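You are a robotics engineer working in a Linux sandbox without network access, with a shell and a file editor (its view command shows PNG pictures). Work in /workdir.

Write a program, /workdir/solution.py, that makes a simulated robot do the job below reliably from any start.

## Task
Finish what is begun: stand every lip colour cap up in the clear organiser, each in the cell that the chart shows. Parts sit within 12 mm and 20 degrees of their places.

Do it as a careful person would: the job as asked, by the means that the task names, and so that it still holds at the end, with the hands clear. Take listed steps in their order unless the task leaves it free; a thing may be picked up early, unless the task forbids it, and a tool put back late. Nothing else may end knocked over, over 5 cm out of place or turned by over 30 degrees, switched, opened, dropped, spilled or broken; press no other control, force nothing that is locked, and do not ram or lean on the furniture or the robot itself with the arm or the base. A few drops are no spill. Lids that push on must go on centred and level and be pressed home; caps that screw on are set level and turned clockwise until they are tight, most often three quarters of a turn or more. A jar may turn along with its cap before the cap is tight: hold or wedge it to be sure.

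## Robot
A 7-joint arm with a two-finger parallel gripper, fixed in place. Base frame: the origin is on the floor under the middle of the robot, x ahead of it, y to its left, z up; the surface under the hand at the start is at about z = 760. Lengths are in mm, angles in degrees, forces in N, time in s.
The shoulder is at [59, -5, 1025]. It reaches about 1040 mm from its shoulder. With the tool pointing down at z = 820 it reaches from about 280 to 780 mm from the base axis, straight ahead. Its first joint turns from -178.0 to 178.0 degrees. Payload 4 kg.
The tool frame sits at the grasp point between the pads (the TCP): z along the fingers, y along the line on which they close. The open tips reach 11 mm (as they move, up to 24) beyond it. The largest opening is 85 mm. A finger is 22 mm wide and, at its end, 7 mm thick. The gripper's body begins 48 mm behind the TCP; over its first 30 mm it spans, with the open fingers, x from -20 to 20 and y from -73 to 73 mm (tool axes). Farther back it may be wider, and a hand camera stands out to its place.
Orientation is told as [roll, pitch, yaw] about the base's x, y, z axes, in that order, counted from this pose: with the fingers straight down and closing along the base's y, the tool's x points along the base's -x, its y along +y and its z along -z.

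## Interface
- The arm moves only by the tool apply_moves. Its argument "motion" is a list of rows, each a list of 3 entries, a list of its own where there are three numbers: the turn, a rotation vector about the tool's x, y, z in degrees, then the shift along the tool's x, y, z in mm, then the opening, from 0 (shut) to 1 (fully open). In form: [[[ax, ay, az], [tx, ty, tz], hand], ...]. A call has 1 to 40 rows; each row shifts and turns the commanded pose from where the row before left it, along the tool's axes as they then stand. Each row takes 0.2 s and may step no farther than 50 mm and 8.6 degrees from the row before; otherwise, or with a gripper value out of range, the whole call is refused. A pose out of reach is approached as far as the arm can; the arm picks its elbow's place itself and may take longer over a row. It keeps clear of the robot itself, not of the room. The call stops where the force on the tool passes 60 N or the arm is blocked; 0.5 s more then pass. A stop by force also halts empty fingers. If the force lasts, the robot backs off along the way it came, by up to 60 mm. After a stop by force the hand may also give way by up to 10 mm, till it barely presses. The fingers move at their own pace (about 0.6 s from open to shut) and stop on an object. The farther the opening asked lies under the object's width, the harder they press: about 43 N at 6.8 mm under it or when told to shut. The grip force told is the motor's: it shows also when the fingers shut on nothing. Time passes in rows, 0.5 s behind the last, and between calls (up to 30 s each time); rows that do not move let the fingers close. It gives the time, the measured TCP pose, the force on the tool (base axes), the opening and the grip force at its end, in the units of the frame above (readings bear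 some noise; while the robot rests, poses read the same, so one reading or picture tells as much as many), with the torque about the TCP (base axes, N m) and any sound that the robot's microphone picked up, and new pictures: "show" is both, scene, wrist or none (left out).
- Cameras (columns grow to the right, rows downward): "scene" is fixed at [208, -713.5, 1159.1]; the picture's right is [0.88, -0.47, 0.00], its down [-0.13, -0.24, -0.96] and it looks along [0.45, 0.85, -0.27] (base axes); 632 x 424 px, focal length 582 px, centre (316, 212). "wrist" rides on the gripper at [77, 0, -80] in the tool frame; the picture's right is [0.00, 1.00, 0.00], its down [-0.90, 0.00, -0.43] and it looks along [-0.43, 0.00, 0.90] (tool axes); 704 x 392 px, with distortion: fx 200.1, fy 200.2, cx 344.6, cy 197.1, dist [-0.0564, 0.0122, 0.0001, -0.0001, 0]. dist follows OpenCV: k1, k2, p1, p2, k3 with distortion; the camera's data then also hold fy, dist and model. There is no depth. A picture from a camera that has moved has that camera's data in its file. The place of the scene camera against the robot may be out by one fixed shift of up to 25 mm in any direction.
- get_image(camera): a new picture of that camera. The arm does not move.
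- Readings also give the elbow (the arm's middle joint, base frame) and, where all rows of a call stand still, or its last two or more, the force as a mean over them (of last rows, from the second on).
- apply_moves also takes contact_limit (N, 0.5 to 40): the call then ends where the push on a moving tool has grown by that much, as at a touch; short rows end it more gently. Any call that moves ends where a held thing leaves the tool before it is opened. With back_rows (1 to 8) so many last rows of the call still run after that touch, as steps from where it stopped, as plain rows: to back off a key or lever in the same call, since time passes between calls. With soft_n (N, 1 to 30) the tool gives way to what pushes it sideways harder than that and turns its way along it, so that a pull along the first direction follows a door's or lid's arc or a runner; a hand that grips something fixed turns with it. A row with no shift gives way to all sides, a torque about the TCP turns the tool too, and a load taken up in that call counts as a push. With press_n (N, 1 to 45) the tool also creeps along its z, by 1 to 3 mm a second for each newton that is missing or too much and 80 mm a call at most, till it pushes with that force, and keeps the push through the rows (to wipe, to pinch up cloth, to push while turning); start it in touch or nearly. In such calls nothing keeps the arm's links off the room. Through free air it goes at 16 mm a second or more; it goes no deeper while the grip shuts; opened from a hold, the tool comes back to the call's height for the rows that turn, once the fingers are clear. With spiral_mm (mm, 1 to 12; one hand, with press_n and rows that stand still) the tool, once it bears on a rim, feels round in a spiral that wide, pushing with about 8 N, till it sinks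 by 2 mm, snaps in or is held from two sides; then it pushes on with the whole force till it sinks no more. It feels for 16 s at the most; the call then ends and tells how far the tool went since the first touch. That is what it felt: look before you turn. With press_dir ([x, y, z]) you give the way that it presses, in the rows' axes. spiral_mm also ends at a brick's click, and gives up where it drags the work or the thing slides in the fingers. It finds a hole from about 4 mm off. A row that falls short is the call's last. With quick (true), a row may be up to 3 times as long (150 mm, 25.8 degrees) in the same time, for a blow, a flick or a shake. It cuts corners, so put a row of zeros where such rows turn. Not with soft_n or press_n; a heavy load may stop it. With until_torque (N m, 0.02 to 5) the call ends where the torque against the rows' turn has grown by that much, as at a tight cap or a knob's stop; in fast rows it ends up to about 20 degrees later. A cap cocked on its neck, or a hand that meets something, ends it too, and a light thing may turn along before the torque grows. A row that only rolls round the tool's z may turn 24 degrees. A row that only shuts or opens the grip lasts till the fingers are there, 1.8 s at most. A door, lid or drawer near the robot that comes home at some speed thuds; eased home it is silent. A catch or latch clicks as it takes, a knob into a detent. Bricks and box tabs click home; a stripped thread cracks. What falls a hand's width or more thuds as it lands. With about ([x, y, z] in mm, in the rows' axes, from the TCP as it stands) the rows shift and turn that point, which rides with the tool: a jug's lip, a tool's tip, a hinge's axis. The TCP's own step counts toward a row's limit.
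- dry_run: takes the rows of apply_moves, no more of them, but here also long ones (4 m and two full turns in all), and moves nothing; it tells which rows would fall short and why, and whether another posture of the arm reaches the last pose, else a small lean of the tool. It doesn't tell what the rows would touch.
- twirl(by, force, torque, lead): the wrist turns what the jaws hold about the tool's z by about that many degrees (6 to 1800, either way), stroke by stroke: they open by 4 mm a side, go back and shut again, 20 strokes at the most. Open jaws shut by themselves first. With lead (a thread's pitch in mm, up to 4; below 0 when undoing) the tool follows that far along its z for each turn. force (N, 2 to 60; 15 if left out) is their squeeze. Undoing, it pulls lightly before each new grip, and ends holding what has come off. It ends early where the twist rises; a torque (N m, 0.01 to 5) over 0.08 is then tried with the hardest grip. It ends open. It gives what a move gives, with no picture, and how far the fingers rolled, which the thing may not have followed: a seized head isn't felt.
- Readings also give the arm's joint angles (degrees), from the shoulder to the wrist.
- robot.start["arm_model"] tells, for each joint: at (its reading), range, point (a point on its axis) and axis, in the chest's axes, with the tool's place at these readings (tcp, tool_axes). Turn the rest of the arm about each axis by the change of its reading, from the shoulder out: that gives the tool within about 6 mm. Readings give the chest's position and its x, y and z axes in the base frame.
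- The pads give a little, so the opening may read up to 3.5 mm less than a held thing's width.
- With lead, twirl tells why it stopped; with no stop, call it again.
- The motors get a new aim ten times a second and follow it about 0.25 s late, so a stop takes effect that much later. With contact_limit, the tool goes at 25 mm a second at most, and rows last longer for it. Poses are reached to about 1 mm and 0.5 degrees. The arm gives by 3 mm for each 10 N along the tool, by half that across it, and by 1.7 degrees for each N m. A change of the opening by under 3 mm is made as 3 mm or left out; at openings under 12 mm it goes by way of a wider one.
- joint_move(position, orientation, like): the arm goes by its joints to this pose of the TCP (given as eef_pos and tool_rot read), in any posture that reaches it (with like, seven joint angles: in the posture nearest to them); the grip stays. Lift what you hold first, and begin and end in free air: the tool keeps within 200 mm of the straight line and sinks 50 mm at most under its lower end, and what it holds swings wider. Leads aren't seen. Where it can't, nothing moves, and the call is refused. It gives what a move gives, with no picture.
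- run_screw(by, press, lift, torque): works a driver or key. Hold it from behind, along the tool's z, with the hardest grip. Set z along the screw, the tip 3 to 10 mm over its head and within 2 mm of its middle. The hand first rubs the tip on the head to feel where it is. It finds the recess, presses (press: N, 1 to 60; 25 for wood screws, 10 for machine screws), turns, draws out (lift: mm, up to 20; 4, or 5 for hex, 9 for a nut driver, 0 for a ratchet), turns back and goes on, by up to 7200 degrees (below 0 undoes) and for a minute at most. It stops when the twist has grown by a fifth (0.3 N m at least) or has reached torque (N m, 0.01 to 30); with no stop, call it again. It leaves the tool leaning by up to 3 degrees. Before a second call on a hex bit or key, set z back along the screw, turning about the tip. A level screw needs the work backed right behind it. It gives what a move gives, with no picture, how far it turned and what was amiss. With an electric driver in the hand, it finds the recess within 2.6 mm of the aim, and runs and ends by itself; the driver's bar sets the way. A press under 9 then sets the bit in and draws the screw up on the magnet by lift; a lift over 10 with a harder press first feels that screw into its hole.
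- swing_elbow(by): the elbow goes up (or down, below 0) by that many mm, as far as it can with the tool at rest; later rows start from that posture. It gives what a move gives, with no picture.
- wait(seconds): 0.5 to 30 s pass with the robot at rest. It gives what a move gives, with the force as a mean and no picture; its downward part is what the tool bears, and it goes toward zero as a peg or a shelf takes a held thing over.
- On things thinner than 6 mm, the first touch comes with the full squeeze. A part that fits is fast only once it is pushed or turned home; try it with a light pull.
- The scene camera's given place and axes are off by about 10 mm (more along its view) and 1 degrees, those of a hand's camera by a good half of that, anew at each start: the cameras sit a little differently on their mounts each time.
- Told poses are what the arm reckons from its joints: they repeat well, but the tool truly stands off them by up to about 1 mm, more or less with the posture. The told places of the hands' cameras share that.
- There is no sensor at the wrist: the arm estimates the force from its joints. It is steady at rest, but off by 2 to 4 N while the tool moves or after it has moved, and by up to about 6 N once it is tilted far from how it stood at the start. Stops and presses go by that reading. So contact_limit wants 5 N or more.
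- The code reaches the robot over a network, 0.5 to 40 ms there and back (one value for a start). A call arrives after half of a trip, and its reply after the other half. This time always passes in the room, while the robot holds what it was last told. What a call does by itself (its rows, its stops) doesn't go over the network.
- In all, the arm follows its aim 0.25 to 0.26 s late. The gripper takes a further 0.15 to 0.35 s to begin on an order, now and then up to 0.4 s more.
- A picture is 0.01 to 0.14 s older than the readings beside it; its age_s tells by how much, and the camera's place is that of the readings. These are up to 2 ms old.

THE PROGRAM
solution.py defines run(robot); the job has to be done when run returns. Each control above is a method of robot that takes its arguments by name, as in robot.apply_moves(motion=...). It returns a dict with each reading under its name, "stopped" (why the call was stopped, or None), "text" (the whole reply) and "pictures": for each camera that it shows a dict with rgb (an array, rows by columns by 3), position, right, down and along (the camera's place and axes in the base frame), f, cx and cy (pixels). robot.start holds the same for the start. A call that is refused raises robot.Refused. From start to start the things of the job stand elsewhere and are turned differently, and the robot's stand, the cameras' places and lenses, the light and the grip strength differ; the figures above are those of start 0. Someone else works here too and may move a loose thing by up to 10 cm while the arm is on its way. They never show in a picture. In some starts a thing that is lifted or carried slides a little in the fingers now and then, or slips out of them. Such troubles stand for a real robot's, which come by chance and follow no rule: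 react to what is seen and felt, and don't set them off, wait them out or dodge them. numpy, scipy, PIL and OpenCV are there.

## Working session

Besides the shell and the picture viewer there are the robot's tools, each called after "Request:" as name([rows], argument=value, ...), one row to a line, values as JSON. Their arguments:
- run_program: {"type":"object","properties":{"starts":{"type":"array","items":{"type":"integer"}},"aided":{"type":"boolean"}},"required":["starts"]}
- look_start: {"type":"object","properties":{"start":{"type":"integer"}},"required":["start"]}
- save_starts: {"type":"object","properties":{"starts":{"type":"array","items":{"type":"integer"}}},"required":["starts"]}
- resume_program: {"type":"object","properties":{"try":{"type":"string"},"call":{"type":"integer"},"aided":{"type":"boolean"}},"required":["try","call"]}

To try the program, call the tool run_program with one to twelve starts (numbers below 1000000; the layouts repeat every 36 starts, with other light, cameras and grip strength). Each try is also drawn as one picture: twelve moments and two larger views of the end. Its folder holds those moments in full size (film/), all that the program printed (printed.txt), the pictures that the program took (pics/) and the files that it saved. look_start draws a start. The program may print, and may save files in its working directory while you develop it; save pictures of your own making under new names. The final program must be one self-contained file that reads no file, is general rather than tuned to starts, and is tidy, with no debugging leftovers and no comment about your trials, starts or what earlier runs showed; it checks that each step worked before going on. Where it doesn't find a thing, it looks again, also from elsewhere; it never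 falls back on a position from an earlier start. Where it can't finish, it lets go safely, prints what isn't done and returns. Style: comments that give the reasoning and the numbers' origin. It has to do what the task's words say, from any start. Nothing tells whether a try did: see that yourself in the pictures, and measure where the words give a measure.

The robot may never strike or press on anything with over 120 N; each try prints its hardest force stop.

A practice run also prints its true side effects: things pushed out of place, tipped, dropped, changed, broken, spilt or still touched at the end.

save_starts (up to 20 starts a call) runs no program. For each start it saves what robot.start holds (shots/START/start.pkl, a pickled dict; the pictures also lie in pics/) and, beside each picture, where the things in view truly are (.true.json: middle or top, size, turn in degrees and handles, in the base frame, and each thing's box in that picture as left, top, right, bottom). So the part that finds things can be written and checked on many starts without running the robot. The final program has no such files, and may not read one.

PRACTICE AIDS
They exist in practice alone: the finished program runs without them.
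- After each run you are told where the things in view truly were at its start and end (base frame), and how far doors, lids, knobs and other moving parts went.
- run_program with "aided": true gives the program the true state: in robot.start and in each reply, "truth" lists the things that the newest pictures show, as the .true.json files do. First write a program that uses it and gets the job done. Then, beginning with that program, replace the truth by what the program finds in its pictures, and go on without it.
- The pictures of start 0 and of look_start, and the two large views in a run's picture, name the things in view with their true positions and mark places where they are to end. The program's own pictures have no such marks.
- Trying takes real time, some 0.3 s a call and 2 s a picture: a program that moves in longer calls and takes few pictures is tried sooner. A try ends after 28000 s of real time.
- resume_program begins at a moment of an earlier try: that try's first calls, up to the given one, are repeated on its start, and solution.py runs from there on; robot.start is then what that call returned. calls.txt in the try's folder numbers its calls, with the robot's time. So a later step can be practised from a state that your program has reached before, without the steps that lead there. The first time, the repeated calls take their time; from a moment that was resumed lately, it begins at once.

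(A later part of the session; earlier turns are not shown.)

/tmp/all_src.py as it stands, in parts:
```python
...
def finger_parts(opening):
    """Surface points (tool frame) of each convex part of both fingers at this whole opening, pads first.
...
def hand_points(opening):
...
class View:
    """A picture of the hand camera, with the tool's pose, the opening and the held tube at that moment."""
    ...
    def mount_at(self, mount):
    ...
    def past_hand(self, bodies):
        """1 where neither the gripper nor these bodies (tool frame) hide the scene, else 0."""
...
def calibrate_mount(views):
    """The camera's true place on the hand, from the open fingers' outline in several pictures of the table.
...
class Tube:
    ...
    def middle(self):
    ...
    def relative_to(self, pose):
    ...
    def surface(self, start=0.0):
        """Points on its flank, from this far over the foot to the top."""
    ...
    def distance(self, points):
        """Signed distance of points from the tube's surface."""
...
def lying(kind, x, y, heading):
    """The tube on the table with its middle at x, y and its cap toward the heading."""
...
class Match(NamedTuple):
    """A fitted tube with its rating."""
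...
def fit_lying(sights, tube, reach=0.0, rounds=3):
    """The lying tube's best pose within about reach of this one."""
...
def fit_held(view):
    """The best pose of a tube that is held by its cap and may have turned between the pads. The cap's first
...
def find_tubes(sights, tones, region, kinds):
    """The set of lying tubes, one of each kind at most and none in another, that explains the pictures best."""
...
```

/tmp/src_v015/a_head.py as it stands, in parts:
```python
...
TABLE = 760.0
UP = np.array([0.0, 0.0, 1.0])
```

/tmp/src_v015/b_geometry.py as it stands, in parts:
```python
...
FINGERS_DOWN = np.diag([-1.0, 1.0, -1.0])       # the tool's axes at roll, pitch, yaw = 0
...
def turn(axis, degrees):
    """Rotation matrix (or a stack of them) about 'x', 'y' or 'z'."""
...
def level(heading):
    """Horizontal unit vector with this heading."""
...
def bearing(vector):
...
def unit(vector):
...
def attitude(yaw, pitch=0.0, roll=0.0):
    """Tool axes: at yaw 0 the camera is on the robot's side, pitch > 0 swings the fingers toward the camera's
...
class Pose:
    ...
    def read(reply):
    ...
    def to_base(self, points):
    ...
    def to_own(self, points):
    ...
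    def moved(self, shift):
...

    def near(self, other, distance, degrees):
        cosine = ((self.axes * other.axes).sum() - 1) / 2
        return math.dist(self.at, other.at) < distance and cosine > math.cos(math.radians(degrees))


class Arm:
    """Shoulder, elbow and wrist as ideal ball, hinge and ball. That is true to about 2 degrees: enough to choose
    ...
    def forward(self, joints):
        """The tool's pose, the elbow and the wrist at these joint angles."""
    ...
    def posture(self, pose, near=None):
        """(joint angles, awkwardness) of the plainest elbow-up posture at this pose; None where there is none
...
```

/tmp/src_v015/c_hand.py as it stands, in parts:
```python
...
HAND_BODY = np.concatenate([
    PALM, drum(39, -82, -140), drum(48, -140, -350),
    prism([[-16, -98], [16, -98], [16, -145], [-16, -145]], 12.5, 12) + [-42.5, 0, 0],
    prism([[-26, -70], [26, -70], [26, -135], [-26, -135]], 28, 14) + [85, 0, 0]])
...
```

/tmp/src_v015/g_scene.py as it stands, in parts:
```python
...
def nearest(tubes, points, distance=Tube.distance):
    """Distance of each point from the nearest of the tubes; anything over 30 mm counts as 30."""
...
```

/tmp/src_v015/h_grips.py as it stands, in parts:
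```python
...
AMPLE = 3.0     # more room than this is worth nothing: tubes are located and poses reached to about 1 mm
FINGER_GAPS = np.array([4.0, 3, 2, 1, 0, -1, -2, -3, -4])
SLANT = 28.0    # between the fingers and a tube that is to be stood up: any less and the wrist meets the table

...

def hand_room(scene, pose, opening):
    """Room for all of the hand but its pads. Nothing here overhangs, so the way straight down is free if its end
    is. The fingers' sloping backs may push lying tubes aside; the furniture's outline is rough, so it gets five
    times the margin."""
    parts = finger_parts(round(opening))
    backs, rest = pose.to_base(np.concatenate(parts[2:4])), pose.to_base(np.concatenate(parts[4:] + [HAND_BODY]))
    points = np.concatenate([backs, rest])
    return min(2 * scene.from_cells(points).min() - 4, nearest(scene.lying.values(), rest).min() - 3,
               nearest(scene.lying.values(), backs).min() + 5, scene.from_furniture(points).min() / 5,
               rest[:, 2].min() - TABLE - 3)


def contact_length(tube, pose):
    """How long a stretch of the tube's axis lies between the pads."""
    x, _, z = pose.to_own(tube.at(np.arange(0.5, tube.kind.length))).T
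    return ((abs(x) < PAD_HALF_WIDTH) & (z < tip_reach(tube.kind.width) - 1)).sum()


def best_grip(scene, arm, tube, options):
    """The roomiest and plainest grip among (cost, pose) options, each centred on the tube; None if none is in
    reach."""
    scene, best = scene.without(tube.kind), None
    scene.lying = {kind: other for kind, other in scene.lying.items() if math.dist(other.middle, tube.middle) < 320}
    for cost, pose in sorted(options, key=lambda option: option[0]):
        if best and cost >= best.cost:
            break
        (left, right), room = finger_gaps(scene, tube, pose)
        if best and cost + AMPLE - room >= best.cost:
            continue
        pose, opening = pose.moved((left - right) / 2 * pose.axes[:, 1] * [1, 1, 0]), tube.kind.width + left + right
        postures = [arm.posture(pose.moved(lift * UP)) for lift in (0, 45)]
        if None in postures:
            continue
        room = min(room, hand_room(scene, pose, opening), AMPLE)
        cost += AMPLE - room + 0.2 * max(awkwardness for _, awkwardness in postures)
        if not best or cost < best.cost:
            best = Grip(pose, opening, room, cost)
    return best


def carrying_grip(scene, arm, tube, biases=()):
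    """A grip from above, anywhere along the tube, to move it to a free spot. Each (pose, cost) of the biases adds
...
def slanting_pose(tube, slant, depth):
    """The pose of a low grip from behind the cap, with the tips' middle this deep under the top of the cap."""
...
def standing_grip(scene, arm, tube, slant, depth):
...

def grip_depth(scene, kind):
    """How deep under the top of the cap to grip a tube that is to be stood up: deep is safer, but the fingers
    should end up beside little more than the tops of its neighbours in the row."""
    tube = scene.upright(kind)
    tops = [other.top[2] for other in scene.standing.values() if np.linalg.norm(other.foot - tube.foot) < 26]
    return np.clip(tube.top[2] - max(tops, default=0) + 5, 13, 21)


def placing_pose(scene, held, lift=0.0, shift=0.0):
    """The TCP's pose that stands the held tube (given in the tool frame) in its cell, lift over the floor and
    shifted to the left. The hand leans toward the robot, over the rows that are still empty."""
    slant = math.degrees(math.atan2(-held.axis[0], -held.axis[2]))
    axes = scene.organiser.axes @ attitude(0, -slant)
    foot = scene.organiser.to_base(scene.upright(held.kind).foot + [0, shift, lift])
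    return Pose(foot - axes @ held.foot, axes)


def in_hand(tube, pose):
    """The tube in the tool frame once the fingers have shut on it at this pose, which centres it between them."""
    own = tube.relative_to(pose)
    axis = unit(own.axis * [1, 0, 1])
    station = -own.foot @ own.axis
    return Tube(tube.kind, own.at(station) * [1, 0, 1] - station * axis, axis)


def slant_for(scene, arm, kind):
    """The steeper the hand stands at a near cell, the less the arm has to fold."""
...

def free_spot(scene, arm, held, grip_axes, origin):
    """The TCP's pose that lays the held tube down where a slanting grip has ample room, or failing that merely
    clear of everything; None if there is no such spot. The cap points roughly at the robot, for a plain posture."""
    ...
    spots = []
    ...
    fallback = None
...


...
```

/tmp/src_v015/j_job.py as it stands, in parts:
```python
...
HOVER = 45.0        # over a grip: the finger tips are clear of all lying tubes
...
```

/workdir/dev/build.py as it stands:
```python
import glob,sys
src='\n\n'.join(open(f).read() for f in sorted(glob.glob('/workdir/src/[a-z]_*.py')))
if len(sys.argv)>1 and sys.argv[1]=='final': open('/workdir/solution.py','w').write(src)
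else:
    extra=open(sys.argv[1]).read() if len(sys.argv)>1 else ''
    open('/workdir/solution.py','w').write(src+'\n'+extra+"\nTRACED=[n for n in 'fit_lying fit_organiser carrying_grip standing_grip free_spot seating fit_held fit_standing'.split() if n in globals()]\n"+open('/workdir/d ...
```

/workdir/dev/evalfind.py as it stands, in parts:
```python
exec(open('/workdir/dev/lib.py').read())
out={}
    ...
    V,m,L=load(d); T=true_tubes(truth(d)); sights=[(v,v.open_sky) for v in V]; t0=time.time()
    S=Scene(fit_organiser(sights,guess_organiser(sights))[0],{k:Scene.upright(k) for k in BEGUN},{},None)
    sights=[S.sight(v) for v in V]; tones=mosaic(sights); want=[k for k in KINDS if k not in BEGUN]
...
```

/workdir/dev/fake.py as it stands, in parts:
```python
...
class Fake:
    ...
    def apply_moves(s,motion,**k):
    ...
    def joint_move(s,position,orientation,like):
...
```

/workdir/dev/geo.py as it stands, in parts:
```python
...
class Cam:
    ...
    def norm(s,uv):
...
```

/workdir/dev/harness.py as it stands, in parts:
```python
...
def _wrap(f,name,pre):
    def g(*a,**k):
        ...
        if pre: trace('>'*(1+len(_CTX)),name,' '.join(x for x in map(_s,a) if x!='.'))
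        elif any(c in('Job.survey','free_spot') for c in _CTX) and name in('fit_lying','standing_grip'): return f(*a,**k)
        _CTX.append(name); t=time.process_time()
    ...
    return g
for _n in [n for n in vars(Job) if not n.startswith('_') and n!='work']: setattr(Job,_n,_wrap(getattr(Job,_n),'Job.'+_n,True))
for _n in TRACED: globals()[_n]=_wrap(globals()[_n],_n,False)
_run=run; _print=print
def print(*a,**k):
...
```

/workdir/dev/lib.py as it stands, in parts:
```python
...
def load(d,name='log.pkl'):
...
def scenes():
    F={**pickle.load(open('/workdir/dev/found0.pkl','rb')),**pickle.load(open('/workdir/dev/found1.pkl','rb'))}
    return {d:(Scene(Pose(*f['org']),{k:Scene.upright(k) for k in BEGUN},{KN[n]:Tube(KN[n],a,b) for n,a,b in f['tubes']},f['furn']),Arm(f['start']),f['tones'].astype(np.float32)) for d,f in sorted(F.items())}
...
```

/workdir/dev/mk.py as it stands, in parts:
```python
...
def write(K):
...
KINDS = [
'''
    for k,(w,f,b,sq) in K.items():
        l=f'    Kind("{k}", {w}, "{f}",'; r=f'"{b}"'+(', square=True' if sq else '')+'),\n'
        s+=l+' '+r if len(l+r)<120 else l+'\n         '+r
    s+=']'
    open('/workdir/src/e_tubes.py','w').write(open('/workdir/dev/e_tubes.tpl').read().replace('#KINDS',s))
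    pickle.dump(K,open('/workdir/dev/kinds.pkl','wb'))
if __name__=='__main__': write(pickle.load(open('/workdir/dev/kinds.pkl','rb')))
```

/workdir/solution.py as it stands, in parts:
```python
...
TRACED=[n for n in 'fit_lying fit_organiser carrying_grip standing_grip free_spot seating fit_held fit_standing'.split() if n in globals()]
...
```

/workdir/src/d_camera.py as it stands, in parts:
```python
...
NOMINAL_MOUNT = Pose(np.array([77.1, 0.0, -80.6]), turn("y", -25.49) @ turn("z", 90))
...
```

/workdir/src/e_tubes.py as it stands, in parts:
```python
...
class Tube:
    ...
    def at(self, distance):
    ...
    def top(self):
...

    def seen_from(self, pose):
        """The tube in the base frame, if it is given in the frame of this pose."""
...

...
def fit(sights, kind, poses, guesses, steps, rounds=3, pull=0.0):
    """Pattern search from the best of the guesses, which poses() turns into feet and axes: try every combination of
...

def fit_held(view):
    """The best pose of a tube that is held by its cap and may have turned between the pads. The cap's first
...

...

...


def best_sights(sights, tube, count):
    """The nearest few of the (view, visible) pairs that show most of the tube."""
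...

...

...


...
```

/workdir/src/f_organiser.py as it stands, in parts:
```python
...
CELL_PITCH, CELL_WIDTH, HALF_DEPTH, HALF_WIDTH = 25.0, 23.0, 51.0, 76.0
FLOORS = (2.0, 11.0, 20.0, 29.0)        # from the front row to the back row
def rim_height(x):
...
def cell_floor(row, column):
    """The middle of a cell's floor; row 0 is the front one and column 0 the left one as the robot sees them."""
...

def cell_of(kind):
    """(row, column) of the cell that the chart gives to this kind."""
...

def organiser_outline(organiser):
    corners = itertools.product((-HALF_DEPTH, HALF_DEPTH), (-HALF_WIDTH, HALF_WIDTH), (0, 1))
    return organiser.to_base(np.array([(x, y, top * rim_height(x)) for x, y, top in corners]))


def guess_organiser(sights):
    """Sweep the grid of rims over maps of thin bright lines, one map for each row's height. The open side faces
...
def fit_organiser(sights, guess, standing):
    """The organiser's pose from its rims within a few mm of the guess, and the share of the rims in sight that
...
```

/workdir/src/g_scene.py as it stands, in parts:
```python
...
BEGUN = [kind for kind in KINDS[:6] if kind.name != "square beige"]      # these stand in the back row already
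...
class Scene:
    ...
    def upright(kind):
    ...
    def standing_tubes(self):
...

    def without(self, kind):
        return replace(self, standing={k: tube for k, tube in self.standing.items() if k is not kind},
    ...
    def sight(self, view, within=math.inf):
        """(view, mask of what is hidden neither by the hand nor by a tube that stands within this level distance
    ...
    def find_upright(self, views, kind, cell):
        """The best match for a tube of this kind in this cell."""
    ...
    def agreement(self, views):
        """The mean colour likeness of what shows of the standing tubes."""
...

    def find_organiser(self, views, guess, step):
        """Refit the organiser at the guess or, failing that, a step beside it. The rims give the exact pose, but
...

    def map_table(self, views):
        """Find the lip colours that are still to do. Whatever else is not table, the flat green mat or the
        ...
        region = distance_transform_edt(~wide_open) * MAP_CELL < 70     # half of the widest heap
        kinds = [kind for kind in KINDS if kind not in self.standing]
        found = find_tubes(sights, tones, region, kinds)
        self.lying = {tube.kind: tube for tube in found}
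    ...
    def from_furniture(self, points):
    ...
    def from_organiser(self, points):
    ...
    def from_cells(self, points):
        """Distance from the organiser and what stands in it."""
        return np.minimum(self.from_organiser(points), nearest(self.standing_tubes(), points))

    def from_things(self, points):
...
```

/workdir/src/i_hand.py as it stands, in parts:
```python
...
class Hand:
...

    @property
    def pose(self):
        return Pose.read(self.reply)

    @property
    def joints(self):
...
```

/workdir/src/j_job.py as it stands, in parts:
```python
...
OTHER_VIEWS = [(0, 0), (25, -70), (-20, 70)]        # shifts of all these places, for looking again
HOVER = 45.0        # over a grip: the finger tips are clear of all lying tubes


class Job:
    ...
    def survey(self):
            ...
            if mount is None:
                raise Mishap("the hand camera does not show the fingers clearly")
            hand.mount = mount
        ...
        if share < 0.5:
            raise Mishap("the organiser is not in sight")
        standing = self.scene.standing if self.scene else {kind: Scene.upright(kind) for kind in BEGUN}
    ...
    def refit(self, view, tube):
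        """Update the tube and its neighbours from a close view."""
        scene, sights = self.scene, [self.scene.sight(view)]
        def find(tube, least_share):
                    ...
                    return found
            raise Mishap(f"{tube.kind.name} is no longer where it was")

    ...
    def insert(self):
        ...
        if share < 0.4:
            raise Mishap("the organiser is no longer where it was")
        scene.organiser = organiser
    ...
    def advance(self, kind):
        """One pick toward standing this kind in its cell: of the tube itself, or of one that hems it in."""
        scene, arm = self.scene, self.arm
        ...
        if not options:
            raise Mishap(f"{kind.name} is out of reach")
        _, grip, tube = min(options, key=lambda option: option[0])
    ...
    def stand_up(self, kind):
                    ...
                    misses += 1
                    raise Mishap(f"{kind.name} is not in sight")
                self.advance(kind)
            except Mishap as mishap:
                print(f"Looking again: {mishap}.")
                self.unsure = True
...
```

```bash
cd /workdir; python - <<'E'
def sub(f,a,b):
    s=open(f).read(); assert s.count(a)==1,(f,a,s.count(a)); open(f,'w').write(s.replace(a,b))
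def between(f,a,b,new):
    s=open(f).read(); i=s.index(a); j=s.index(b,i) if b else len(s); open(f,'w').write(s[:i]+new+s[j:])
# geometry
sub('src/b_geometry.py','''    def near(self, other''','''    def steps_to(self, other, distance, degrees):
        """Evenly spaced poses on the straight way to the other one, at most this far apart, without the first."""
        twist = Rotation.from_matrix(self.axes.T @ other.axes).as_rotvec(degrees=True)
        count = math.ceil(max(math.dist(self.at, other.at) / distance, np.linalg.norm(twist) / degrees, 0.1))
        return [Pose(self.at + part * (other.at - self.at),
                     self.axes @ Rotation.from_rotvec(part * twist, degrees=True).as_matrix())
                for part in np.arange(1, count + 1) / count]

    def near(self, other''')
s=open('src/b_geometry.py').read()
s+='''
    def within_reach(self, pose):
        """The pose, if need be with the hand leaning back toward the shoulder; None if even that is too far."""
        for lean in (0, 10, 20, 30):
            tilt = Rotation.from_rotvec(lean * level(bearing(pose.at) - 90), degrees=True).as_matrix()
            if self.posture(leaning := Pose(pose.at, tilt @ pose.axes)):
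                return leaning
        return None
'''
open('src/b_geometry.py','w').write(s)
# tubes
T='dev/e_tubes.tpl'
between(T,'def fit_held(view):','def best_sights','''def has_rival(sights, tube, kinds):
    """Whether the lying tube is better explained as another of these kinds, or end for end."""
    own = fit_lying(sights, tube)
    rivals = [fit_lying(sights, lying(kind, *tube.middle[:2], bearing(tube.axis) + flip), reach=3)
              for kind in kinds for flip in (0, 180) if abs(kind.length - tube.kind.length) < 15
              and (flip or kind is not tube.kind)]
    return any(rival.score > own.score + 0.02 and math.dist(rival.tube.middle, tube.middle) < 7 for rival in rivals)


def turned_in_hand(view):
    """If the tube that is held by its cap has plainly turned between the pads, its new pose in the tool frame.
    The cap's first 30 mm lie in the fingers' deep shade, and are left out."""
    tube, length, side = view.held.seen_from(view.tool), view.held.kind.length, view.tool.axes[:, 1]
    sights = [(view, view.past_hand([view.held.surface(length - 30)]))]

    def poses(guesses):     # droop and skew
        droop, skew = np.tan(np.radians(guesses)).T
        axes = unit(tube.axis + np.outer(droop, np.cross(side, tube.axis)) + np.outer(skew, side))
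        return tube.at(length - 8) - (length - 8) * axes, axes

    unmoved = fit(sights, tube.kind, poses, [(0, 0)], (0, 0), rounds=1)
    best = fit(sights, tube.kind, poses, itertools.product(range(-39, 40, 3), range(-14, 15, 2)), (1.5, 1), pull=0.004)
    # Clear shells and edges behind the tube draw the fit aside by up to 7 mm at the foot.
    if math.dist(best.tube.foot, tube.foot) > 8 or best.score > unmoved.score + 0.45:
        return best.tube.relative_to(view.tool)
    return None


''')
sub(T,'''    def seen_from(self, pose):''','''    @property
    def lean(self):
        return math.degrees(math.acos(min(1, self.axis[2])))

    def seen_from(self, pose):''')
# scene
G='src/g_scene.py'
between(G,'    def find_organiser','    def map_table','''    def locate(self, views, guesses):
        """(score from 0 to 2, pose) of the organiser's best fit near any of the guesses. The rims give the exact
        pose, but look alike from cell to cell; the standing tubes tell which cell is which."""
        sights = [(view, view.open_sky) for view in views]
        fits = sorted((fit_organiser(sights, guess, self.standing.values()) for guess in guesses),
                      key=lambda found: -found[1])
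        near = sorted(views, key=lambda view: math.dist(view.camera.at, fits[0][0].at))[:3]
        return max(((share + replace(self, organiser=pose).agreement(near), pose) for pose, share in fits[:5]),
                   key=lambda option: option[0])

''')
sub('src/f_organiser.py','''def organiser_outline(organiser):
    corners = itertools.product((-HALF_DEPTH, HALF_DEPTH), (-HALF_WIDTH, HALF_WIDTH), (0, 1))
    return organiser.to_base(np.array([(x, y, top * rim_height(x)) for x, y, top in corners]))
''','''def beside(organiser, shifts):
    """The pose shifted by each pair of these distances along its own x and y."""
    return [organiser.moved(organiser.axes[:, :2] @ shift) for shift in itertools.product(shifts, repeat=2)]
''')
sub('src/f_organiser.py','''def cell_of(kind):''','''def cell_depth(row):
    """How far a cell's floor lies under its front rim; the back rim is up to 10 mm higher."""
    return rim_height(cell_floor(row, 0)[0] - CELL_PITCH / 2) - FLOORS[row]


def cell_of(kind):''')
sub(G,'''        return np.minimum(self.from_organiser(points), nearest(self.standing_tubes(), points))
''','''        return np.minimum(self.from_organiser(points), nearest(self.standing_tubes(), points))
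''')
# grips
H='src/h_grips.py'
between(H,'def hand_room','def contact_length','''def hand_room(scene, pose, opening):
    """Room for all of the hand but its pads; -inf where it would touch what has to stay as it is. Nothing here
    overhangs, so the way straight down is free if its end is. The fingers' sloping backs may push lying tubes
    aside; the furniture's outline is rough, so it gets five times the margin."""
    parts = [pose.to_base(part) for part in finger_parts(round(opening)) + [HAND_BODY]]
    backs, rest, points = np.concatenate(parts[2:4]), np.concatenate(parts[4:]), np.concatenate(parts)
    tubes, organiser = nearest(scene.standing_tubes(), points).min(), scene.from_organiser(points).min()
    furniture, table = scene.from_furniture(points).min(), rest[:, 2].min() - TABLE
    if min(tubes - 4, organiser - 1.5, furniture - 3, table - 2) < 0:
        return -math.inf
    return min(tubes - 4, 2 * organiser - 4, furniture / 5, table - 3,
               nearest(scene.lying.values(), rest).min() - 3, nearest(scene.lying.values(), backs).min() + 5)


''')
sub(H,'''        if not best or cost < best.cost:
            best = Grip''','''        if cost < (best.cost if best else math.inf):
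            best = Grip''')
sub(H,'''each centred on the tube; None if none is in
    reach."""''','''each centred on the tube; None if the hand
    gets to none of them."""''')
between(H,'def grip_depth','def in_hand','''def grip_depth(scene, kind):
    """How deep under the top of the cap to grip a tube that is to be stood up: deep is safer, above all for long
    tubes, but the fingers should end up beside little more than the tops of its neighbours in the row."""
    tube = scene.upright(kind)
    tops = [other.top[2] for other in scene.standing.values() if np.linalg.norm(other.foot - tube.foot) < 26]
    return np.clip(tube.top[2] - max(tops, default=0) + 5, 16 if kind.length > 95 else 13, 21)


def holding_pose(scene, held, tube):
    """The TCP's pose at which the held tube (tool frame) is this one in the organiser (its own frame). The hand
    leans toward the robot, over the rows that are still empty."""
    slant = math.degrees(math.atan2(-held.axis[0], -held.axis[2]))
    lean = Rotation.align_vectors(tube.axis, UP)[0].as_matrix()
    axes = scene.organiser.axes @ lean @ attitude(0, -slant)
    return Pose(scene.organiser.to_base(tube.foot) - axes @ held.foot, axes)


def placing_pose(scene, held, lift=0.0, shift=0.0):
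    """The TCP's pose that stands the held tube in its cell, lift over the floor and shifted to the left."""
    return holding_pose(scene, held, Tube(held.kind, cell_floor(*cell_of(held.kind)) + [0, shift, lift], UP))


''')
between(H,'def free_spot',None,'''def free_spot(scene, arm, held, origin):
    """The TCP's pose that lays the tube, taken at the pose origin, down where a slanting grip has ample room, or
    failing that merely clear of everything; None if there is no such spot. The cap points roughly at the robot,
    for a plain posture."""
    kind, heading = held.kind, bearing(origin.axes @ held.axis)
    slant, depth = slant_for(scene, arm, kind), grip_depth(scene, kind)
    spots = []
    for x, y in itertools.product(range(470, 741, 15), range(-400, 561, 15)):
        spots += [(math.dist((x, y), origin.at[:2]) / 500 + abs(math.hypot(x, y) - 700) / 100 + abs(twist) / 60,
                   lying(kind, x, y, bearing((x, y)) + 180 + twist)) for twist in (0, -25, 25, -50, 50)]
    spots = [tube for _, tube in sorted(spots, key=lambda spot: spot[0])]
    cores = np.array([tube.at(np.linspace(0, kind.length, 6)) for tube in spots])
    clear = (scene.from_things(cores).min(axis=1) > 29) & (scene.from_furniture(cores).min(axis=1) > 60)
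    clear &= scene.from_organiser(cores).min(axis=1) > 75       # it has yet to fill up
    fallback = None
    for tube in itertools.islice(itertools.compress(spots, clear), 1500):
        axes = turn("z", bearing(tube.axis) - heading) @ origin.axes
        pose = Pose(np.r_[(tube.middle - axes @ held.middle)[:2], origin.at[2]], axes)
        if fallback and not arm.posture(slanting_pose(tube, slant, depth)):
            continue
        if arm.posture(pose) and arm.posture(pose.moved(HOVER * UP)) and hand_room(scene, pose, kind.width + 8) > AMPLE:
            grip = standing_grip(scene, arm, tube, slant, depth)
            if grip and grip.room >= AMPLE and grip.cost < 0.3:
                return pose
            fallback = fallback or pose
    return fallback


def seating(scene, held):
    """(lift, shift) at which to let go of the held tube: as near the floor as the fingers get beside the
    neighbours, using the cell's play to the side if that helps, but at least 8 mm inside the cell. Neighbours
    give way by 2 mm and right themselves; None if even that is not enough."""
    play = max(0.0, (CELL_WIDTH - held.kind.width) / 2 - 2)
    fingers, others = hand_points(held.kind.width), scene.standing_tubes()
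    options = list(itertools.product(np.arange(0.5, cell_depth(cell_of(held.kind)[0]) - 8, 1.5),
                                     play * np.array([0, 0.5, -0.5, 1, -1])))
    rooms = np.minimum([nearest(others, placing_pose(scene, held, *option).to_base(fingers)).min()
                        for option in options], 1.5)
    return options[rooms.argmax()] if rooms.max() > -2 else None
''')
s=open(H).read().replace('for lift in (0, 45)','for lift in (0, HOVER)').replace('SLANT = 28.0    #','HOVER = 45.0    # over a grip: the finger tips are clear of all lying tubes\nSLANT = 28.0    #'); open(H,'w').write(s)
E
rm src/i_hand.py; mv src/j_job.py /tmp/old_job.py
cat > src/i_ways.py <<'E'
# ---------------------------------------------------------------- finding a way

RISES, PULLS = (0, 25, 50, 85, 120, 160, 200, 250), (0, 30, -40, 70, 130)       # up, and toward the robot


class Route:
    """Ways to a target: straight slides up from the things, a swing by the joints, and straight slides down.
    They are as low as is safe, so that a tube that slips out does not fall far."""

    def __init__(self, scene, arm, opening, held, target):
        self.scene, self.arm, self.target = scene, arm, target
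        fingers = np.concatenate(finger_parts(round(opening)))[::3]
        self.body = np.concatenate([fingers, HAND_BODY] + ([held.surface()] if held else []))
        # Room from the filled cells, the furniture and the table. A swing's path is known to about 10 mm, and two
        # lying tubes, one on the other, are 38 mm high.
        self.wanted, self.least = np.array([26, 14, 50 if held else 65]), np.array([12, 2, 38])

    def room(self, poses):
        points = np.concatenate([pose.to_base(self.body) for pose in poses])
        close = points[self.scene.from_organiser(points) < 130]
        return np.array([self.scene.from_cells(close).min(initial=30), self.scene.from_furniture(points).min(),
                         points[:, 2].min() - TABLE])

    def penalty(self, room):
        """What too little room in a swing is worth, in mm of detour."""
        return np.maximum(self.wanted - room, 0) @ [30, 9, 15] if (room >= self.least).all() else math.inf

    def swing_room(self, first, last):
        path = np.linspace(first, last, 3 + int(abs(last - first).max() / 2.5))
        return self.room([self.arm.forward(joints)[0] for joints in path])

    def can_slide(self, start, end):
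        """Slides are true to 1 mm, so they may pass closer. Nothing overhangs, so upright ones are always free."""
        if math.dist(start.at[:2], end.at[:2]) < 0.1 and start.near(end, math.inf, 0.1):
            return True
        return (self.room(start.steps_to(end, 8, 3)) >= [4, min(3, self.room([start])[1] - 1), 25]).all()

    def exits(self, pose):
        """(length, room at the end, poses) of the slides from this pose to places that a swing may start from."""
        ways, inward = [(0, [pose])], -level(bearing(pose.at))
        for rise, pull in list(itertools.product(RISES, PULLS))[1:]:
            if stop := self.arm.within_reach(pose.moved(rise * UP + pull * inward)):
                by = sorted(ways[1:], key=lambda way: math.dist(way[1][-1].at, stop.at))[:2]
                if way := next((way for _, way in ways[:1] + by if self.can_slide(way[-1], stop)), None):
                    leans = not stop.near(pose, math.inf, 1)
                    ways.append((rise + 0.6 * abs(pull) + 10 * len(way) + 40 * leans, way + [stop]))
        return [(length, room, way) for length, way in ways if ((room := self.room(way[-1:])) >= self.least).all()]

    @functools.cached_property
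    def arrivals(self):
        return self.exits(self.target)

    def plan(self, here, joints):
        """(poses up, the swing's last joint angles, poses down from there) of the best way; None if there is none."""
        pairs = [(self.penalty(np.minimum(up[1], down[1])), up[0] + down[0], up[2], down[2])
                 for up, down in itertools.product(self.exits(here), self.arrivals)]
        best, best_cost = None, math.inf
        for least_penalty, detour, up, down in sorted(pairs, key=lambda pair: pair[0] + pair[1]):
            if least_penalty + detour >= best_cost:
                break
            first = self.arm.posture(up[-1], joints)[0] if up[1:] else joints
            if last := self.arm.posture(down[-1], first):
                cost = self.penalty(self.swing_room(first, last[0])) + detour
                if cost < best_cost:
                    best, best_cost = (up[1:], last[0], down[::-1]), cost
        return best
E
cat > src/j_hand.py <<'E'
# ---------------------------------------------------------------- moving

class Mishap(Exception):
    """Things are not as they were thought to be: a tube has gone, slipped out or is in the way."""


class Hand:
    """The arm's controls, and what the gripper holds."""

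    def __init__(self, robot):
        self.robot, self.reply = robot, robot.start
        self.arm = Arm(robot.start)
        self.mount = NOMINAL_MOUNT
        self.order = 85.0       # the opening last asked for
        self.held = None        # the tube between the fingers, in the tool frame
        self.origin = None      # a pose at which it lies on the table

    @property
    def pose(self):
        return Pose.read(self.reply)

    @property
    def joints(self):
        return np.array(self.reply["joint angles"])

    @property
    def opening(self):
        return self.reply["grip_width"]

    def view(self):
        """The picture that came with the last move."""
        return View(self.reply["pictures"]["wrist"], self.pose, self.opening, self.mount, self.held)

    def take_reply(self, reply):
        """Keep the readings, and notice a lost tube: the pads give by 3.5 mm at most."""
        self.reply = reply
        if self.held and self.opening < self.held.kind.width - 4.5:
            name, self.held = self.held.kind.name, None
            raise Mishap(f"{name} slipped out of the fingers")

    def slide(self, *stages, step=45.0, **options):
        """Go in straight lines through poses; a number among them sets the opening. Only a move with a
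        contact_limit may be stopped on its way."""
        rows, pose = [], self.pose
        for stage in stages:
            if isinstance(stage, Pose):
                for after in pose.steps_to(stage, step, 7):
                    twist = Rotation.from_matrix(pose.axes.T @ after.axes).as_rotvec(degrees=True)
                    rows.append([twist.tolist(), pose.to_own(after.at).tolist(), self.order / 85])
                    pose = after
            else:
                self.order = float(stage)
            rows.append([[0, 0, 0], [0, 0, 0], self.order / 85])        # the arm lags by a row, and would cut corners
        for first in range(0, len(rows), 40):
            self.take_reply(self.robot.apply_moves(motion=rows[first:first + 40], **options))
            if stopped := self.reply["stopped"]:
                if "left the tool" in stopped and not self.held:        # also told of a tube that was let go of
                    self.slide(*stages, step=step, **options)
                elif "contact_limit" not in options:
                    raise Mishap("the arm was stopped on its way")
                return

    def swing(self, pose, joints, longest=75.0):
        """Go by the joints. The robot promises its path only to 200 mm and may refuse a long one, so the way is
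        cut into legs along the straight line between the two postures."""
        first = self.joints
        legs = math.ceil(np.linalg.norm(joints - first) / longest + 1e-6)
        for leg, via in enumerate(np.linspace(first, joints, legs + 1)[1:], 1):
            stop = pose if leg == legs else self.arm.forward(via)[0]
            orientation = Rotation.from_matrix(stop.axes @ FINGERS_DOWN).as_euler("xyz", degrees=True)
            try:
                self.take_reply(self.robot.joint_move(position=stop.at.tolist(), orientation=orientation.tolist(),
                                                      like=via.tolist()))
            except self.robot.Refused:
                if longest < 20:
                    raise Mishap("the arm finds no way") from None
                self.swing(stop, via, np.linalg.norm(via - self.joints) / 1.9)
            if self.reply["stopped"]:
                raise Mishap("the arm was stopped on its way")

    def travel(self, scene, target, *further, **options):
        """Go to the target, clear of everything, and slide on through further stages."""
        narrow = [30] if self.opening > 33 else []      # the open hand is 146 mm wide
        route = Route(scene, self.arm, min(self.opening, 33), self.held, target)
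        if self.pose.near(target, 70, 30) and route.can_slide(self.pose, target):
            self.slide(*narrow, target, *further, **options)
            return
        for _ in range(3):
            if not (way := route.plan(self.pose, self.joints)):
                break
            up, joints, down = way
            self.slide(*narrow, *up)
            # In slides the arm places its elbow as it likes, so the swing is checked anew.
            if route.penalty(route.swing_room(self.joints, joints)) < math.inf:
                self.swing(down[0], joints)
                self.slide(*(down[1:] or down), *further, **options)
                return
        raise Mishap("the arm finds no way")
E
cat > src/k_job.py <<'E'
# ---------------------------------------------------------------- the job

# From these places (x, y at z = 975) the hand camera sees the whole work area at least three times.
SURVEY = np.array([(520, -190), (680, -190), (680, 0), (520, 0), (520, 190), (680, 190), (560, 380)])
OTHER_VIEWS = [(0, 0), (25, -70), (-20, 70)]        # shifts of all these places, for looking again
# Places in the organiser's frame, over its tallest tube, from which the camera looks into and between the rows.
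CELL_VIEWS = np.array([(-40, 60, 220), (-60, 0, 220), (-40, -60, 220)])
REST = Pose(np.array([450.0, 0.0, 1060.0]), attitude(0))
MOST_MISHAPS = 45


def stands(match):
    """Whether a tube shows in the cell where it was sought; an empty cell or another tube rates lower."""
    return match.colour > 0.5 and match.outline > 0.68 and match.share > 0.15


def stands_well(match):
    """The task allows 20 degrees, and the lean is measured to about 5."""
    return stands(match) and match.tube.lean < 15


class Job:
    def __init__(self, robot):
        self.hand = Hand(robot)
        self.arm = self.hand.arm
        self.scene = None
        self.unsure = True      # the scene has to be surveyed before the next step
        self.done = set()       # the kinds that were seen standing in their cells
        self.failed = []        # poses of grips that did not work
        self.doubts = []        # a kind for each time that it looked like another from close by
        self.mishaps = 0
        self.shifts = itertools.cycle(OTHER_VIEWS)

    def survey(self):
        """Look over the whole table, with an empty hand, and map it anew."""
        hand = self.hand
        stops = [Pose(np.array([x, y, 975.0]), attitude(180, 20)) for x, y in SURVEY + next(self.shifts)]
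        if self.scene:
            hand.travel(self.scene, stops[0])
        else:       # the arm starts high over everything
            hand.swing(stops[0], self.arm.posture(stops[0], hand.joints)[0], longest=math.inf)
        views = []
        for stop in stops:
            hand.slide(85, stop, show="wrist")
            views.append(hand.view())
        if not self.scene:
            if not (mount := calibrate_mount(views)):
                raise Mishap("the hand camera does not show the fingers clearly")
            hand.mount = mount
            for view in views:
                view.mount_at(mount)
        guess = guess_organiser([(view, view.open_sky) for view in views])
        scene = self.scene or Scene(guess, {kind: Scene.upright(kind) for kind in BEGUN}, {}, None)
        score, organiser = scene.locate(views, [scene.organiser] + beside(guess, (0, -CELL_PITCH, CELL_PITCH)))
        if score < 0.75:
            raise Mishap("the organiser is not in sight")
        scene.organiser = organiser
        scene.map_table(views)
        self.scene, self.unsure = scene, False

    def inspect(self):
        """Look at the organiser from three sides, note which tubes stand well, and return the views."""
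        hand, scene, views = self.hand, self.scene, []
        for place in CELL_VIEWS:
            hand.travel(scene, Pose(scene.organiser.to_base(place), attitude(0, -25)), 85, show="wrist")
            views.append(hand.view())
        self.relocate(views)
        self.done |= {kind for kind in scene.standing if stands_well(scene.find_upright(views, kind, cell_of(kind)))}
        return views

    def relocate(self, views):
        """Update the organiser's pose from close views. There it rates 1.35 or more, but seldom a cell's width or
        half of it beside its true place."""
        scene = self.scene
        score, organiser = scene.locate(views, [scene.organiser])
        if score < 1.3:
            score, organiser = scene.locate(views, beside(scene.organiser, np.arange(-24, 25, 6)))
        if score < (0.9 if organiser.near(scene.organiser, 3, 2) else 1.25):
            raise Mishap("the organiser is no longer where it was")
        scene.organiser = organiser

    def refit(self, view, tube):
        """Update the tube and its neighbours from a close view."""
        scene, sights = self.scene, [self.scene.sight(view)]

        def find(tube, least_share):
            for reach in (3, 18):
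                found, colour, outline, share = fit_lying(sights, tube, reach)
                if share < least_share:
                    return tube
                if colour > 0.58 and outline > 0.6:
                    return found
            return None

        for other in list(scene.lying.values()):
            if other is not tube and tube.distance(other.surface()).min() < 20:
                scene.lying[other.kind] = find(other, 0.6) or other
        if not (found := find(tube, 0.3)):
            raise Mishap(f"{tube.kind.name} is no longer where it was")
        scene.lying[tube.kind] = found
        return found

    def aim(self, tube, grip, plan):
        """Look at the tube from over the grip and plan the grip afresh, until the plan holds. Returns the tube,
        the grip or None, and the last view."""
        hand, scene = self.hand, self.scene
        for _ in range(3):
            above = grip.pose.moved(HOVER * UP)
            wide = next((width for width in (85, 50) if hand_room(scene, above, width) > 2 * AMPLE), grip.opening)
            hand.travel(scene, above, wide, show="wrist")
            view = hand.view()
            tube = self.refit(view, tube)
            grip = plan(tube, grip)
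            if grip is None or grip.pose.moved(HOVER * UP).near(above, 30, 26):
                break
        return tube, grip, view

    def take(self, tube, grip):
        """Grip the lying tube and lift it."""
        hand, scene, above = self.hand, self.scene, grip.pose.moved(HOVER * UP)
        hand.travel(scene, above, grip.opening, grip.pose.moved(26 * UP))
        hand.slide(grip.pose, step=4.5, contact_limit=10)
        if hand.pose.at[2] > grip.pose.at[2] + 3:
            # The finger tips have landed on tubes. Opened with a light push, they roll the neighbours apart.
            wide = next((width for width in grip.opening + np.array([32, 22, 12])
                         if hand_room(replace(scene, lying={}), hand.pose, width) > AMPLE), grip.opening)
            hand.slide(hand.pose.moved(-3 * UP), wide, above)
            trouble = f"{tube.kind.name} was hemmed in"
        else:
            hand.slide(0)
            if abs(hand.opening - tube.kind.width) < 1.2:       # the opening reads true to 0.3 mm
                del scene.lying[tube.kind]
                hand.held, hand.origin = in_hand(tube, hand.pose), hand.pose
                hand.slide(above, step=25, show="wrist")
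                return
            hand.slide(max(grip.opening, hand.opening + 4), above)
            trouble = f"the fingers did not shut on {tube.kind.name}"
        self.failed.append(grip.pose)
        raise Mishap(trouble)

    def lay_down(self):
        """Lay the held tube on a free spot, or else back where it was taken."""
        hand, scene, held = self.hand, self.scene, self.hand.held
        for second_try in (False, True):
            spot = free_spot(scene, self.arm, held, hand.origin) or hand.origin
            hand.travel(scene, spot.moved(HOVER * UP), spot.moved(22 * UP))
            hand.slide(spot, step=4, contact_limit=10)
            tube = held.seen_from(hand.pose)
            scene.lying[held.kind] = lying(held.kind, *tube.middle[:2], bearing(tube.axis))
            if hand.pose.at[2] < spot.at[2] + 6:
                break
            # Either something lies there, or, if it happens again, the tube hangs low in the fingers.
            self.unsure = True
        hand.held = None
        hand.slide(held.kind.width + 10, spot.moved(HOVER * UP))

    def holds_true(self):
        """Whether the last picture shows the tube in the fingers as it was taken."""
        turned = turned_in_hand(self.hand.view())
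        self.hand.held = turned or self.hand.held
        return not turned

    def insert(self):
        """Stand the held tube in its cell. It stays in the hand if it has turned there or does not go in."""
        hand, scene, held = self.hand, self.scene, self.hand.held
        kind, depth = held.kind, cell_depth(cell_of(held.kind)[0])
        if not (self.holds_true() and (seat := seating(scene, held))):
            return
        lift, shift = seat
        hand.travel(scene, placing_pose(scene, held, depth + 22), show="wrist")
        self.relocate([hand.view()])
        try:
            for nudge in ((0, 0), (1.5, 0), (-1.5, 0), (0, 1.5), (0, -1.5)):
                if not self.holds_true():
                    return
                pose = placing_pose(scene, held, 0, shift).moved(scene.organiser.axes[:, :2] @ nudge)
                hand.slide(pose.moved((depth + 15) * UP), pose.moved(lift * UP), step=3, contact_limit=6)
                if hand.pose.at[2] - pose.at[2] < depth - 6:        # past the lowest rim
                    hand.held = None
                    break
                hand.slide(pose.moved((depth + 22) * UP), show="wrist")
        finally:
            if not hand.held:       # also if it has slipped out, so close over the cell
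                scene.standing[kind] = Tube(kind, cell_floor(*cell_of(kind)) + [0, shift, 0], UP)
        if not hand.held:
            hand.slide(kind.width + 3.5, hand.pose.moved(35 * UP), show="wrist")
            if stands_well(scene.find_upright([hand.view()], kind, cell_of(kind))):
                self.done.add(kind)

    def take_out(self, kind, depth):
        """Draw a tube that stands askew or in another's cell out along its axis, if the fingers get at it."""
        hand, scene, tube = self.hand, self.scene.without(kind), self.scene.standing[kind]
        on_table = lying(kind, *scene.organiser.at[:2], 180)
        level_grip = slanting_pose(on_table, slant_for(scene, self.arm, kind), grip_depth(scene, kind))
        held = in_hand(on_table, level_grip)
        spot, pose = free_spot(scene, self.arm, held, level_grip), holding_pose(scene, held, tube)
        along, opening = scene.organiser.axes @ tube.axis, kind.width + 7
        if not spot or nearest(scene.standing_tubes(), pose.to_base(hand_points(opening))).min() < -2:
            raise Mishap(f"{kind.name} stands wrongly, out of the fingers' reach")
        hand.travel(self.scene, pose.moved(45 * along), opening)
        hand.slide(pose, step=4, contact_limit=8)
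        if hand.pose.near(pose, 4, 5):
            hand.slide(0)
            if abs(hand.opening - kind.width) < 1.2:
                del self.scene.standing[kind]
                hand.held, hand.origin = held, spot
                hand.slide(pose.moved((depth + 22) * along), step=15)
                return
        hand.slide(opening, pose.moved(45 * along))
        raise Mishap(f"the fingers did not shut on {kind.name}")

    def search_cells(self, kind):
        """Look in the organiser for a tube that is neither known to stand well nor seen on the table."""
        scene, views = self.scene, self.inspect()
        if kind in self.done:
            return
        cells = [cell_of(other) for other in KINDS if other is kind or other not in scene.standing]
        match, cell = max(((scene.find_upright(views, kind, cell), cell) for cell in cells),
                          key=lambda option: stands(option[0]) * option[0].score)
        if not stands(match):
            scene.standing.pop(kind, None)
            raise Mishap(f"{kind.name} is not in sight")
        scene.standing[kind] = match.tube.relative_to(scene.organiser)
        if cell == cell_of(kind) and stands_well(match):
            self.done.add(kind)
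        else:
            self.take_out(kind, cell_depth(cell[0]))

    def advance(self, kind):
        """One pick toward standing this kind in its cell: of the tube itself, or of one that hems it in."""
        scene, arm = self.scene, self.arm
        tube, slant, depth = scene.lying[kind], slant_for(scene, arm, kind), grip_depth(scene, kind)

        def slanting(tube, _=None):
            grip = standing_grip(scene, arm, tube, slant, depth)
            if grip and grip.room > 2 and not any(grip.pose.near(pose, 12, 16) for pose in self.failed):
                return grip
            return None

        def carrying(tube, planned=None):
            biases = [(pose, 2.5) for pose in self.failed] + ([(planned.pose, -0.7)] if planned else [])
            return carrying_grip(scene, arm, tube, biases)

        def gap(other):
            return tube.distance(other.surface()).min()

        if grip := slanting(tube):
            tube, grip, view = self.aim(tube, grip, slanting)
            if grip and self.doubts.count(kind) < 2 and has_rival([scene.sight(view)], tube, scene.lying):
                self.doubts.append(kind)
                self.failed.append(grip.pose)       # so it is first moved to where it can be seen on its own
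                raise Mishap(f"{kind.name} looks like another from close by")
            if grip:
                self.take(tube, grip)
                self.insert()
            return
        options = [(grip.cost, grip, tube)] if (grip := carrying(tube)) else []
        if not grip or grip.cost > 3.5:
            options += [(max(grip.cost, 2.5) + 1 + gap(other) / 10, grip, other) for other in scene.lying.values()
                        if other is not tube and gap(other) < 25 and (grip := carrying(other))]
        if not options:
            raise Mishap(f"{kind.name} is out of reach")
        _, grip, tube = min(options, key=lambda option: option[0])
        tube, grip, _ = self.aim(tube, grip, carrying)
        if grip:
            self.take(tube, grip)

    def attempt(self, step, *arguments):
        """Do one step, with an empty hand and a true map to begin with."""
        try:
            if self.hand.held:
                self.lay_down()
            if self.unsure:
                self.survey()
            step(*arguments)
        except Mishap as mishap:
            print(f"Looking again: {mishap}.")
            self.unsure = True
            self.mishaps += 1

    def stand_up(self, kind):
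        searches = []

        def step():
            if kind in self.scene.lying:
                self.advance(kind)
            else:
                searches.append(kind)
                self.search_cells(kind)

        for _ in range(14):
            if kind in self.done or len(searches) == len(OTHER_VIEWS) + 1 or self.mishaps >= MOST_MISHAPS:
                break
            self.attempt(step)
        if self.scene and kind not in self.scene.lying and not self.hand.held:
            self.scene.standing.setdefault(kind, Scene.upright(kind))       # it may be there unseen: keep clear

    def check_all(self):
        """Later work may have knocked a tube. One that is mostly hidden now counts as it was seen before."""
        views = self.inspect()
        matches = {kind: self.scene.find_upright(views, kind, cell_of(kind)) for kind in self.done}
        self.done -= {kind for kind, match in matches.items() if match.share > 0.6 and not stands_well(match)}

    def work(self):
        # Back rows first, so that the hand leans over empty cells; short before long, so that it clears neighbours.
        order = sorted(KINDS, key=lambda kind: (-cell_of(kind)[0], kind not in BEGUN, kind.length))
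        for _ in range(2):
            for kind in order:
                self.stand_up(kind)
            self.attempt(self.check_all)
            if len(self.done) == len(KINDS):
                break
        self.unsure = not self.scene
        self.attempt(lambda: self.hand.travel(self.scene, REST))
        left = [kind.name for kind in KINDS if kind not in self.done]
        print("Not seen standing in its cell: " + "; ".join(left) if left else "All lip colours stand in their cells.")


def run(robot):
    Job(robot).work()
E
python dev/mk.py; awk 'length>120{print FILENAME": "FNR}' src/*.py; python -m pyflakes --version 2>&1 | head -1
```

```text
python3.13: No module named pyflakes
```

```bash
cd /workdir; python - <<'E'
def sub(f,a,b):
    s=open(f).read(); assert s.count(a)==1,(f,a,s.count(a)); open(f,'w').write(s.replace(a,b))
sub('src/j_hand.py','''        narrow = [30] if self.opening > 33 else []      # the open hand is 146 mm wide
        route = Route(scene, self.arm, min(self.opening, 33), self.held, target)''','''        narrow = [38] if self.opening > 42 else []      # the open hand is 146 mm wide
        route = Route(scene, self.arm, 38 if narrow else self.opening, self.held, target)''')
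sub('src/k_job.py','''            wide = next((width for width in (85, 50) if hand_room(scene, above, width) > 2 * AMPLE), grip.opening)
''','''            wide = next((width for width in (85, 50) if hand_room(scene, above, width) > 2 * AMPLE), grip.opening + 6)
''')
sub('src/k_job.py','has_rival([scene.sight(view)], tube, scene.lying)','has_rival([scene.sight(view)], tube, scene.to_do())')
sub('src/g_scene.py','''    def without(self, kind):''','''    def to_do(self):
        return [kind for kind in KINDS if kind not in self.standing]

    def without(self, kind):''')
sub('src/g_scene.py','''        kinds = [kind for kind in KINDS if kind not in self.standing]
        found = find_tubes(sights, tones, region, kinds)''','''        found = find_tubes(sights, tones, region, self.to_do())''')
sub('dev/evalfind.py','fit_organiser(sights,guess_organiser(sights))[0]','fit_organiser(sights,guess_organiser(sights),[Scene.upright(k) for k in BEGUN])[0]')
sub('dev/build.py',"fit_held fit_standing","turned_in_hand has_rival")
sub('dev/harness.py',"for _n in TRACED:","for _n in ('locate','find_upright'): setattr(Scene,_n,_wrap(getattr(Scene,_n),'Scene.'+_n,False))\nRoute.plan=_wrap(Route.plan,'Route.plan',False)\nfor _n in TRACED:")
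sub('dev/harness.py',"if not n.startswith('_') and n!='work']","if not n.startswith('_') and n not in('work','attempt','stand_up','holds_true','relocate')]")
sub('dev/harness.py',"elif any(c in('Job.survey','free_spot') for c in _CTX) and name in('fit_lying','standing_grip'): return f(*a,**k)","elif any(c in('Job.survey','free_spot','has_rival','Scene.locate') for c in _CTX) and name in('fit_lying','standing_grip','fit_organiser'): return f(*a,**k)")
E
cat > dev/fake.py <<'E'
# kinematic stand-in for the robot: checks the planning code paths and timing without the simulator
exec(open('/workdir/dev/lib.py').read())
class Fake:
    def __init__(s,arm,start):
        s.arm=arm; s.p=Pose(np.array([560.,380,975]),attitude(180,20)); s.q=arm.posture(s.p)[0]; s.w=85; s.start={**start,**s.rep()}; s.n=0; s.t=0; s.job=None; s.low=[]; s.top=[]; s.min=np.full(3,99.)
    def rep(s): return dict(eef_pos=s.p.at.tolist(),tool_rot=Rotation.from_matrix(s.p.axes@FINGERS_DOWN).as_euler('xyz',degrees=True).tolist(),grip_width=s.w,stopped=None,**{'joint angles':list(s.q)})
    def room(s,p):
        h=s.job.hand; S=s.job.scene; b=hand_points(s.w); b=p.to_base(np.concatenate([b,h.held.surface()]) if h.held else b)
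        return np.array([S.from_cells(b).min(),S.from_furniture(b).min(),b[:,2].min()-TABLE])
    def apply_moves(s,motion,**k):
        s.n+=1; s.t+=.5+.2*len(motion); up=True
        for a,t,g in motion:
            assert np.linalg.norm(a)<8.6 and np.linalg.norm(t)<=50 and 0<=g<=1
            p=s.p; s.p=Pose(s.p.to_base(np.array(t,float)),s.p.axes@Rotation.from_rotvec(a,degrees=True).as_matrix())
            if g: s.w=g*85
            elif not s.job.hand.held: s.w=min(s.job.scene.lying.values(),key=lambda t:t.distance(s.p.to_base(np.array([0,0,20.])))).kind.width
            if 'contact_limit' not in k and math.dist(p.at[:2],s.p.at[:2])>.5 and ((r:=s.room(s.p))<[3.5,0,24]).any(): s.low.append(('slide',r.round()))
            r=s.arm.posture(s.p,s.q)
            if r is None: s.low.append(('reach',s.p.at.round()))
            else: s.q=r[0]
        return s.rep()
    def joint_move(s,position,orientation,like):
        s.n+=1; s.t+=.5+abs(s.q-like).max()/20; P=[s.arm.forward(q)[0] for q in np.linspace(s.q,like,20)]
        s.min=np.minimum(s.min,np.min([s.room(p) for p in P],axis=0))
        if s.job.hand.held: s.top.append(max(s.job.hand.held.seen_from(p).middle[2] for p in P)-TABLE)
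        s.q=np.array(like); s.p=Pose.read(dict(eef_pos=position,tool_rot=orientation)); return s.rep()
def fsurvey(s):
    for x,y in SURVEY[[0,-1]]: s.hand.travel(s.scene,Pose(np.array([x,y,975.]),attitude(180,20)),85)
    s.unsure=False
Hand.view=lambda s:None; Job.survey=fsurvey; Fake.Refused=KeyError; Job.refit=lambda s,v,t:t; Job.relocate=lambda s,v:None; Scene.sight=lambda *a:None
turned_in_hand=has_rival=lambda *a:None; Scene.find_upright=lambda s,v,k,c:Match(Scene.upright(k),1,1,1)
_seat=seating; LIFTS=[]; PT=[]
def seating(S,h): r=_seat(S,h); LIFTS.append('%s:%g/%.1f'%(h.kind.name[:5],*r) if r else h.kind.name+'NONE'); return r
_plan=Route.plan
def plan(*a): t=time.time(); r=_plan(*a); PT.append(time.time()-t); return r
Route.plan=plan
F={**pickle.load(open('/workdir/dev/found0.pkl','rb')),**pickle.load(open('/workdir/dev/found1.pkl','rb'))}
if __name__=='__main__':
  for n,(d,(S,arm,t)) in enumerate(scenes().items()):
    if not (any(d.endswith('start'+a) for a in sys.argv[1:]) or sys.argv[1]=='%%%d'%(n%2)): continue
    t0=time.time(); R=Fake(arm,F[d]['start']); J=Job(R); R.job=J; J.scene=S; LIFTS.clear(); PT.clear(); J.work()
    print(d[14:],'%.0fs'%(time.time()-t0),'plan %d %.1f %.1f'%(len(PT),np.mean(PT),max(PT)),'calls',R.n,'sim %.0f'%R.t,len(J.done),'swing',R.min.round(),'top',np.percentile(R.top,[50,100]).round(),R.low[:4],*(LIFTS if '-v' in sys.argv else []),flush=True)
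E
sed -i "s/if not (any(d.endswith/if not (any(d.endswith/" dev/fake.py
export OMP_NUM_THREADS=1; (timeout 500 python dev/evalfind.py 0 2 > /tmp/e0.txt 2>&1 &  timeout 500 python dev/evalfind.py 1 2 > /tmp/e1.txt 2>&1; wait); cat /tmp/e0.txt /tmp/e1.txt | cut -c1-170
```

```text
004_start0 19 11.8s [0.38 0.75 0.58] (0.82, 'short, black cap') (0.038, 'black lipstick') [] 
005_start1 19 12.6s [0.44 0.46 0.5 ] (0.8, 'long, black cap') (0.083, 'slim white, crusted') []  short, black cap [-0.06 -3.48  0.2 ]
005_start19 19 11.5s [0.98 0.98 0.9 ] (0.77, 'short, black cap') (0.064, 'slim white, crusted') [] 
005_start26 19 10.5s [0.45 0.88 1.02] (0.53, 'brown, gold cap') (0.066, 'cream, crusted') []  cream, crusted [-0.56  4.29  0.6 ]
010_start13 19 12.0s [0.59 0.88 0.87] (0.7, 'brown, gold cap') (0.035, 'black lipstick') [] 
011_start43 19 12.8s [0.95 1.43 0.7 ] (0.78, 'long, black cap') (0.078, 'slim white, crusted') [] 
011_start50 19 12.4s [0.56 0.59 0.56] (0.77, 'long, black cap') (0.052, 'slim white, crusted') [] 
011_start64 19 11.1s [0.49 0.55 0.48] (0.71, 'brown, gold cap') (0.078, 'slim white, crusted') [] 
011_start69 19 11.8s [0.88 0.74 0.57] (0.71, 'dark red, grey cap') (0.07, 'slim white, crusted') []  short, black cap [-1.06 -3.85 -0.8 ]
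011_start72 19 11.1s [0.7  1.01 0.88] (0.73, 'dark red, grey cap') (0.037, 'black lipstick') [] 
004_start4 19 11.6s [0.96 0.87 0.83] (0.74, 'short, black cap') (0.06, 'slim white, crusted') [] 
005_start18 19 11.8s [0.48 0.88 0.73] (0.75, 'brown, gold cap') (0.067, 'slim white, crusted') [] 
005_start20 19 12.0s [0.54 0.9  0.63] (0.81, 'long, black cap') (0.05, 'cream, crusted') []  cream, crusted [0.25 4.64 0.6 ]
005_start6 19 11.6s [0.47 0.56 0.58] (0.76, 'long, all pink') (0.038, 'black lipstick') [] 
011_start38 19 11.7s [0.51 0.81 0.89] (0.79, 'short, black cap') (0.051, 'slim white, crusted') [] 
011_start47 19 12.4s [0.46 0.89 0.83] (0.77, 'short, black cap') (0.072, 'slim white, crusted') [] 
011_start51 19 12.1s [0.94 0.96 0.57] (0.78, 'short, black cap') (0.071, 'coral and pink') [] 
011_start66 19 10.9s [1.01 1.25 0.81] (0.72, 'brown, gold cap') (0.07, 'cream, crusted') [] 
011_start70 19 11.0s [0.36 0.54 0.67] (0.69, 'brown, gold cap') (0.066, 'slim white, crusted') [] 
```

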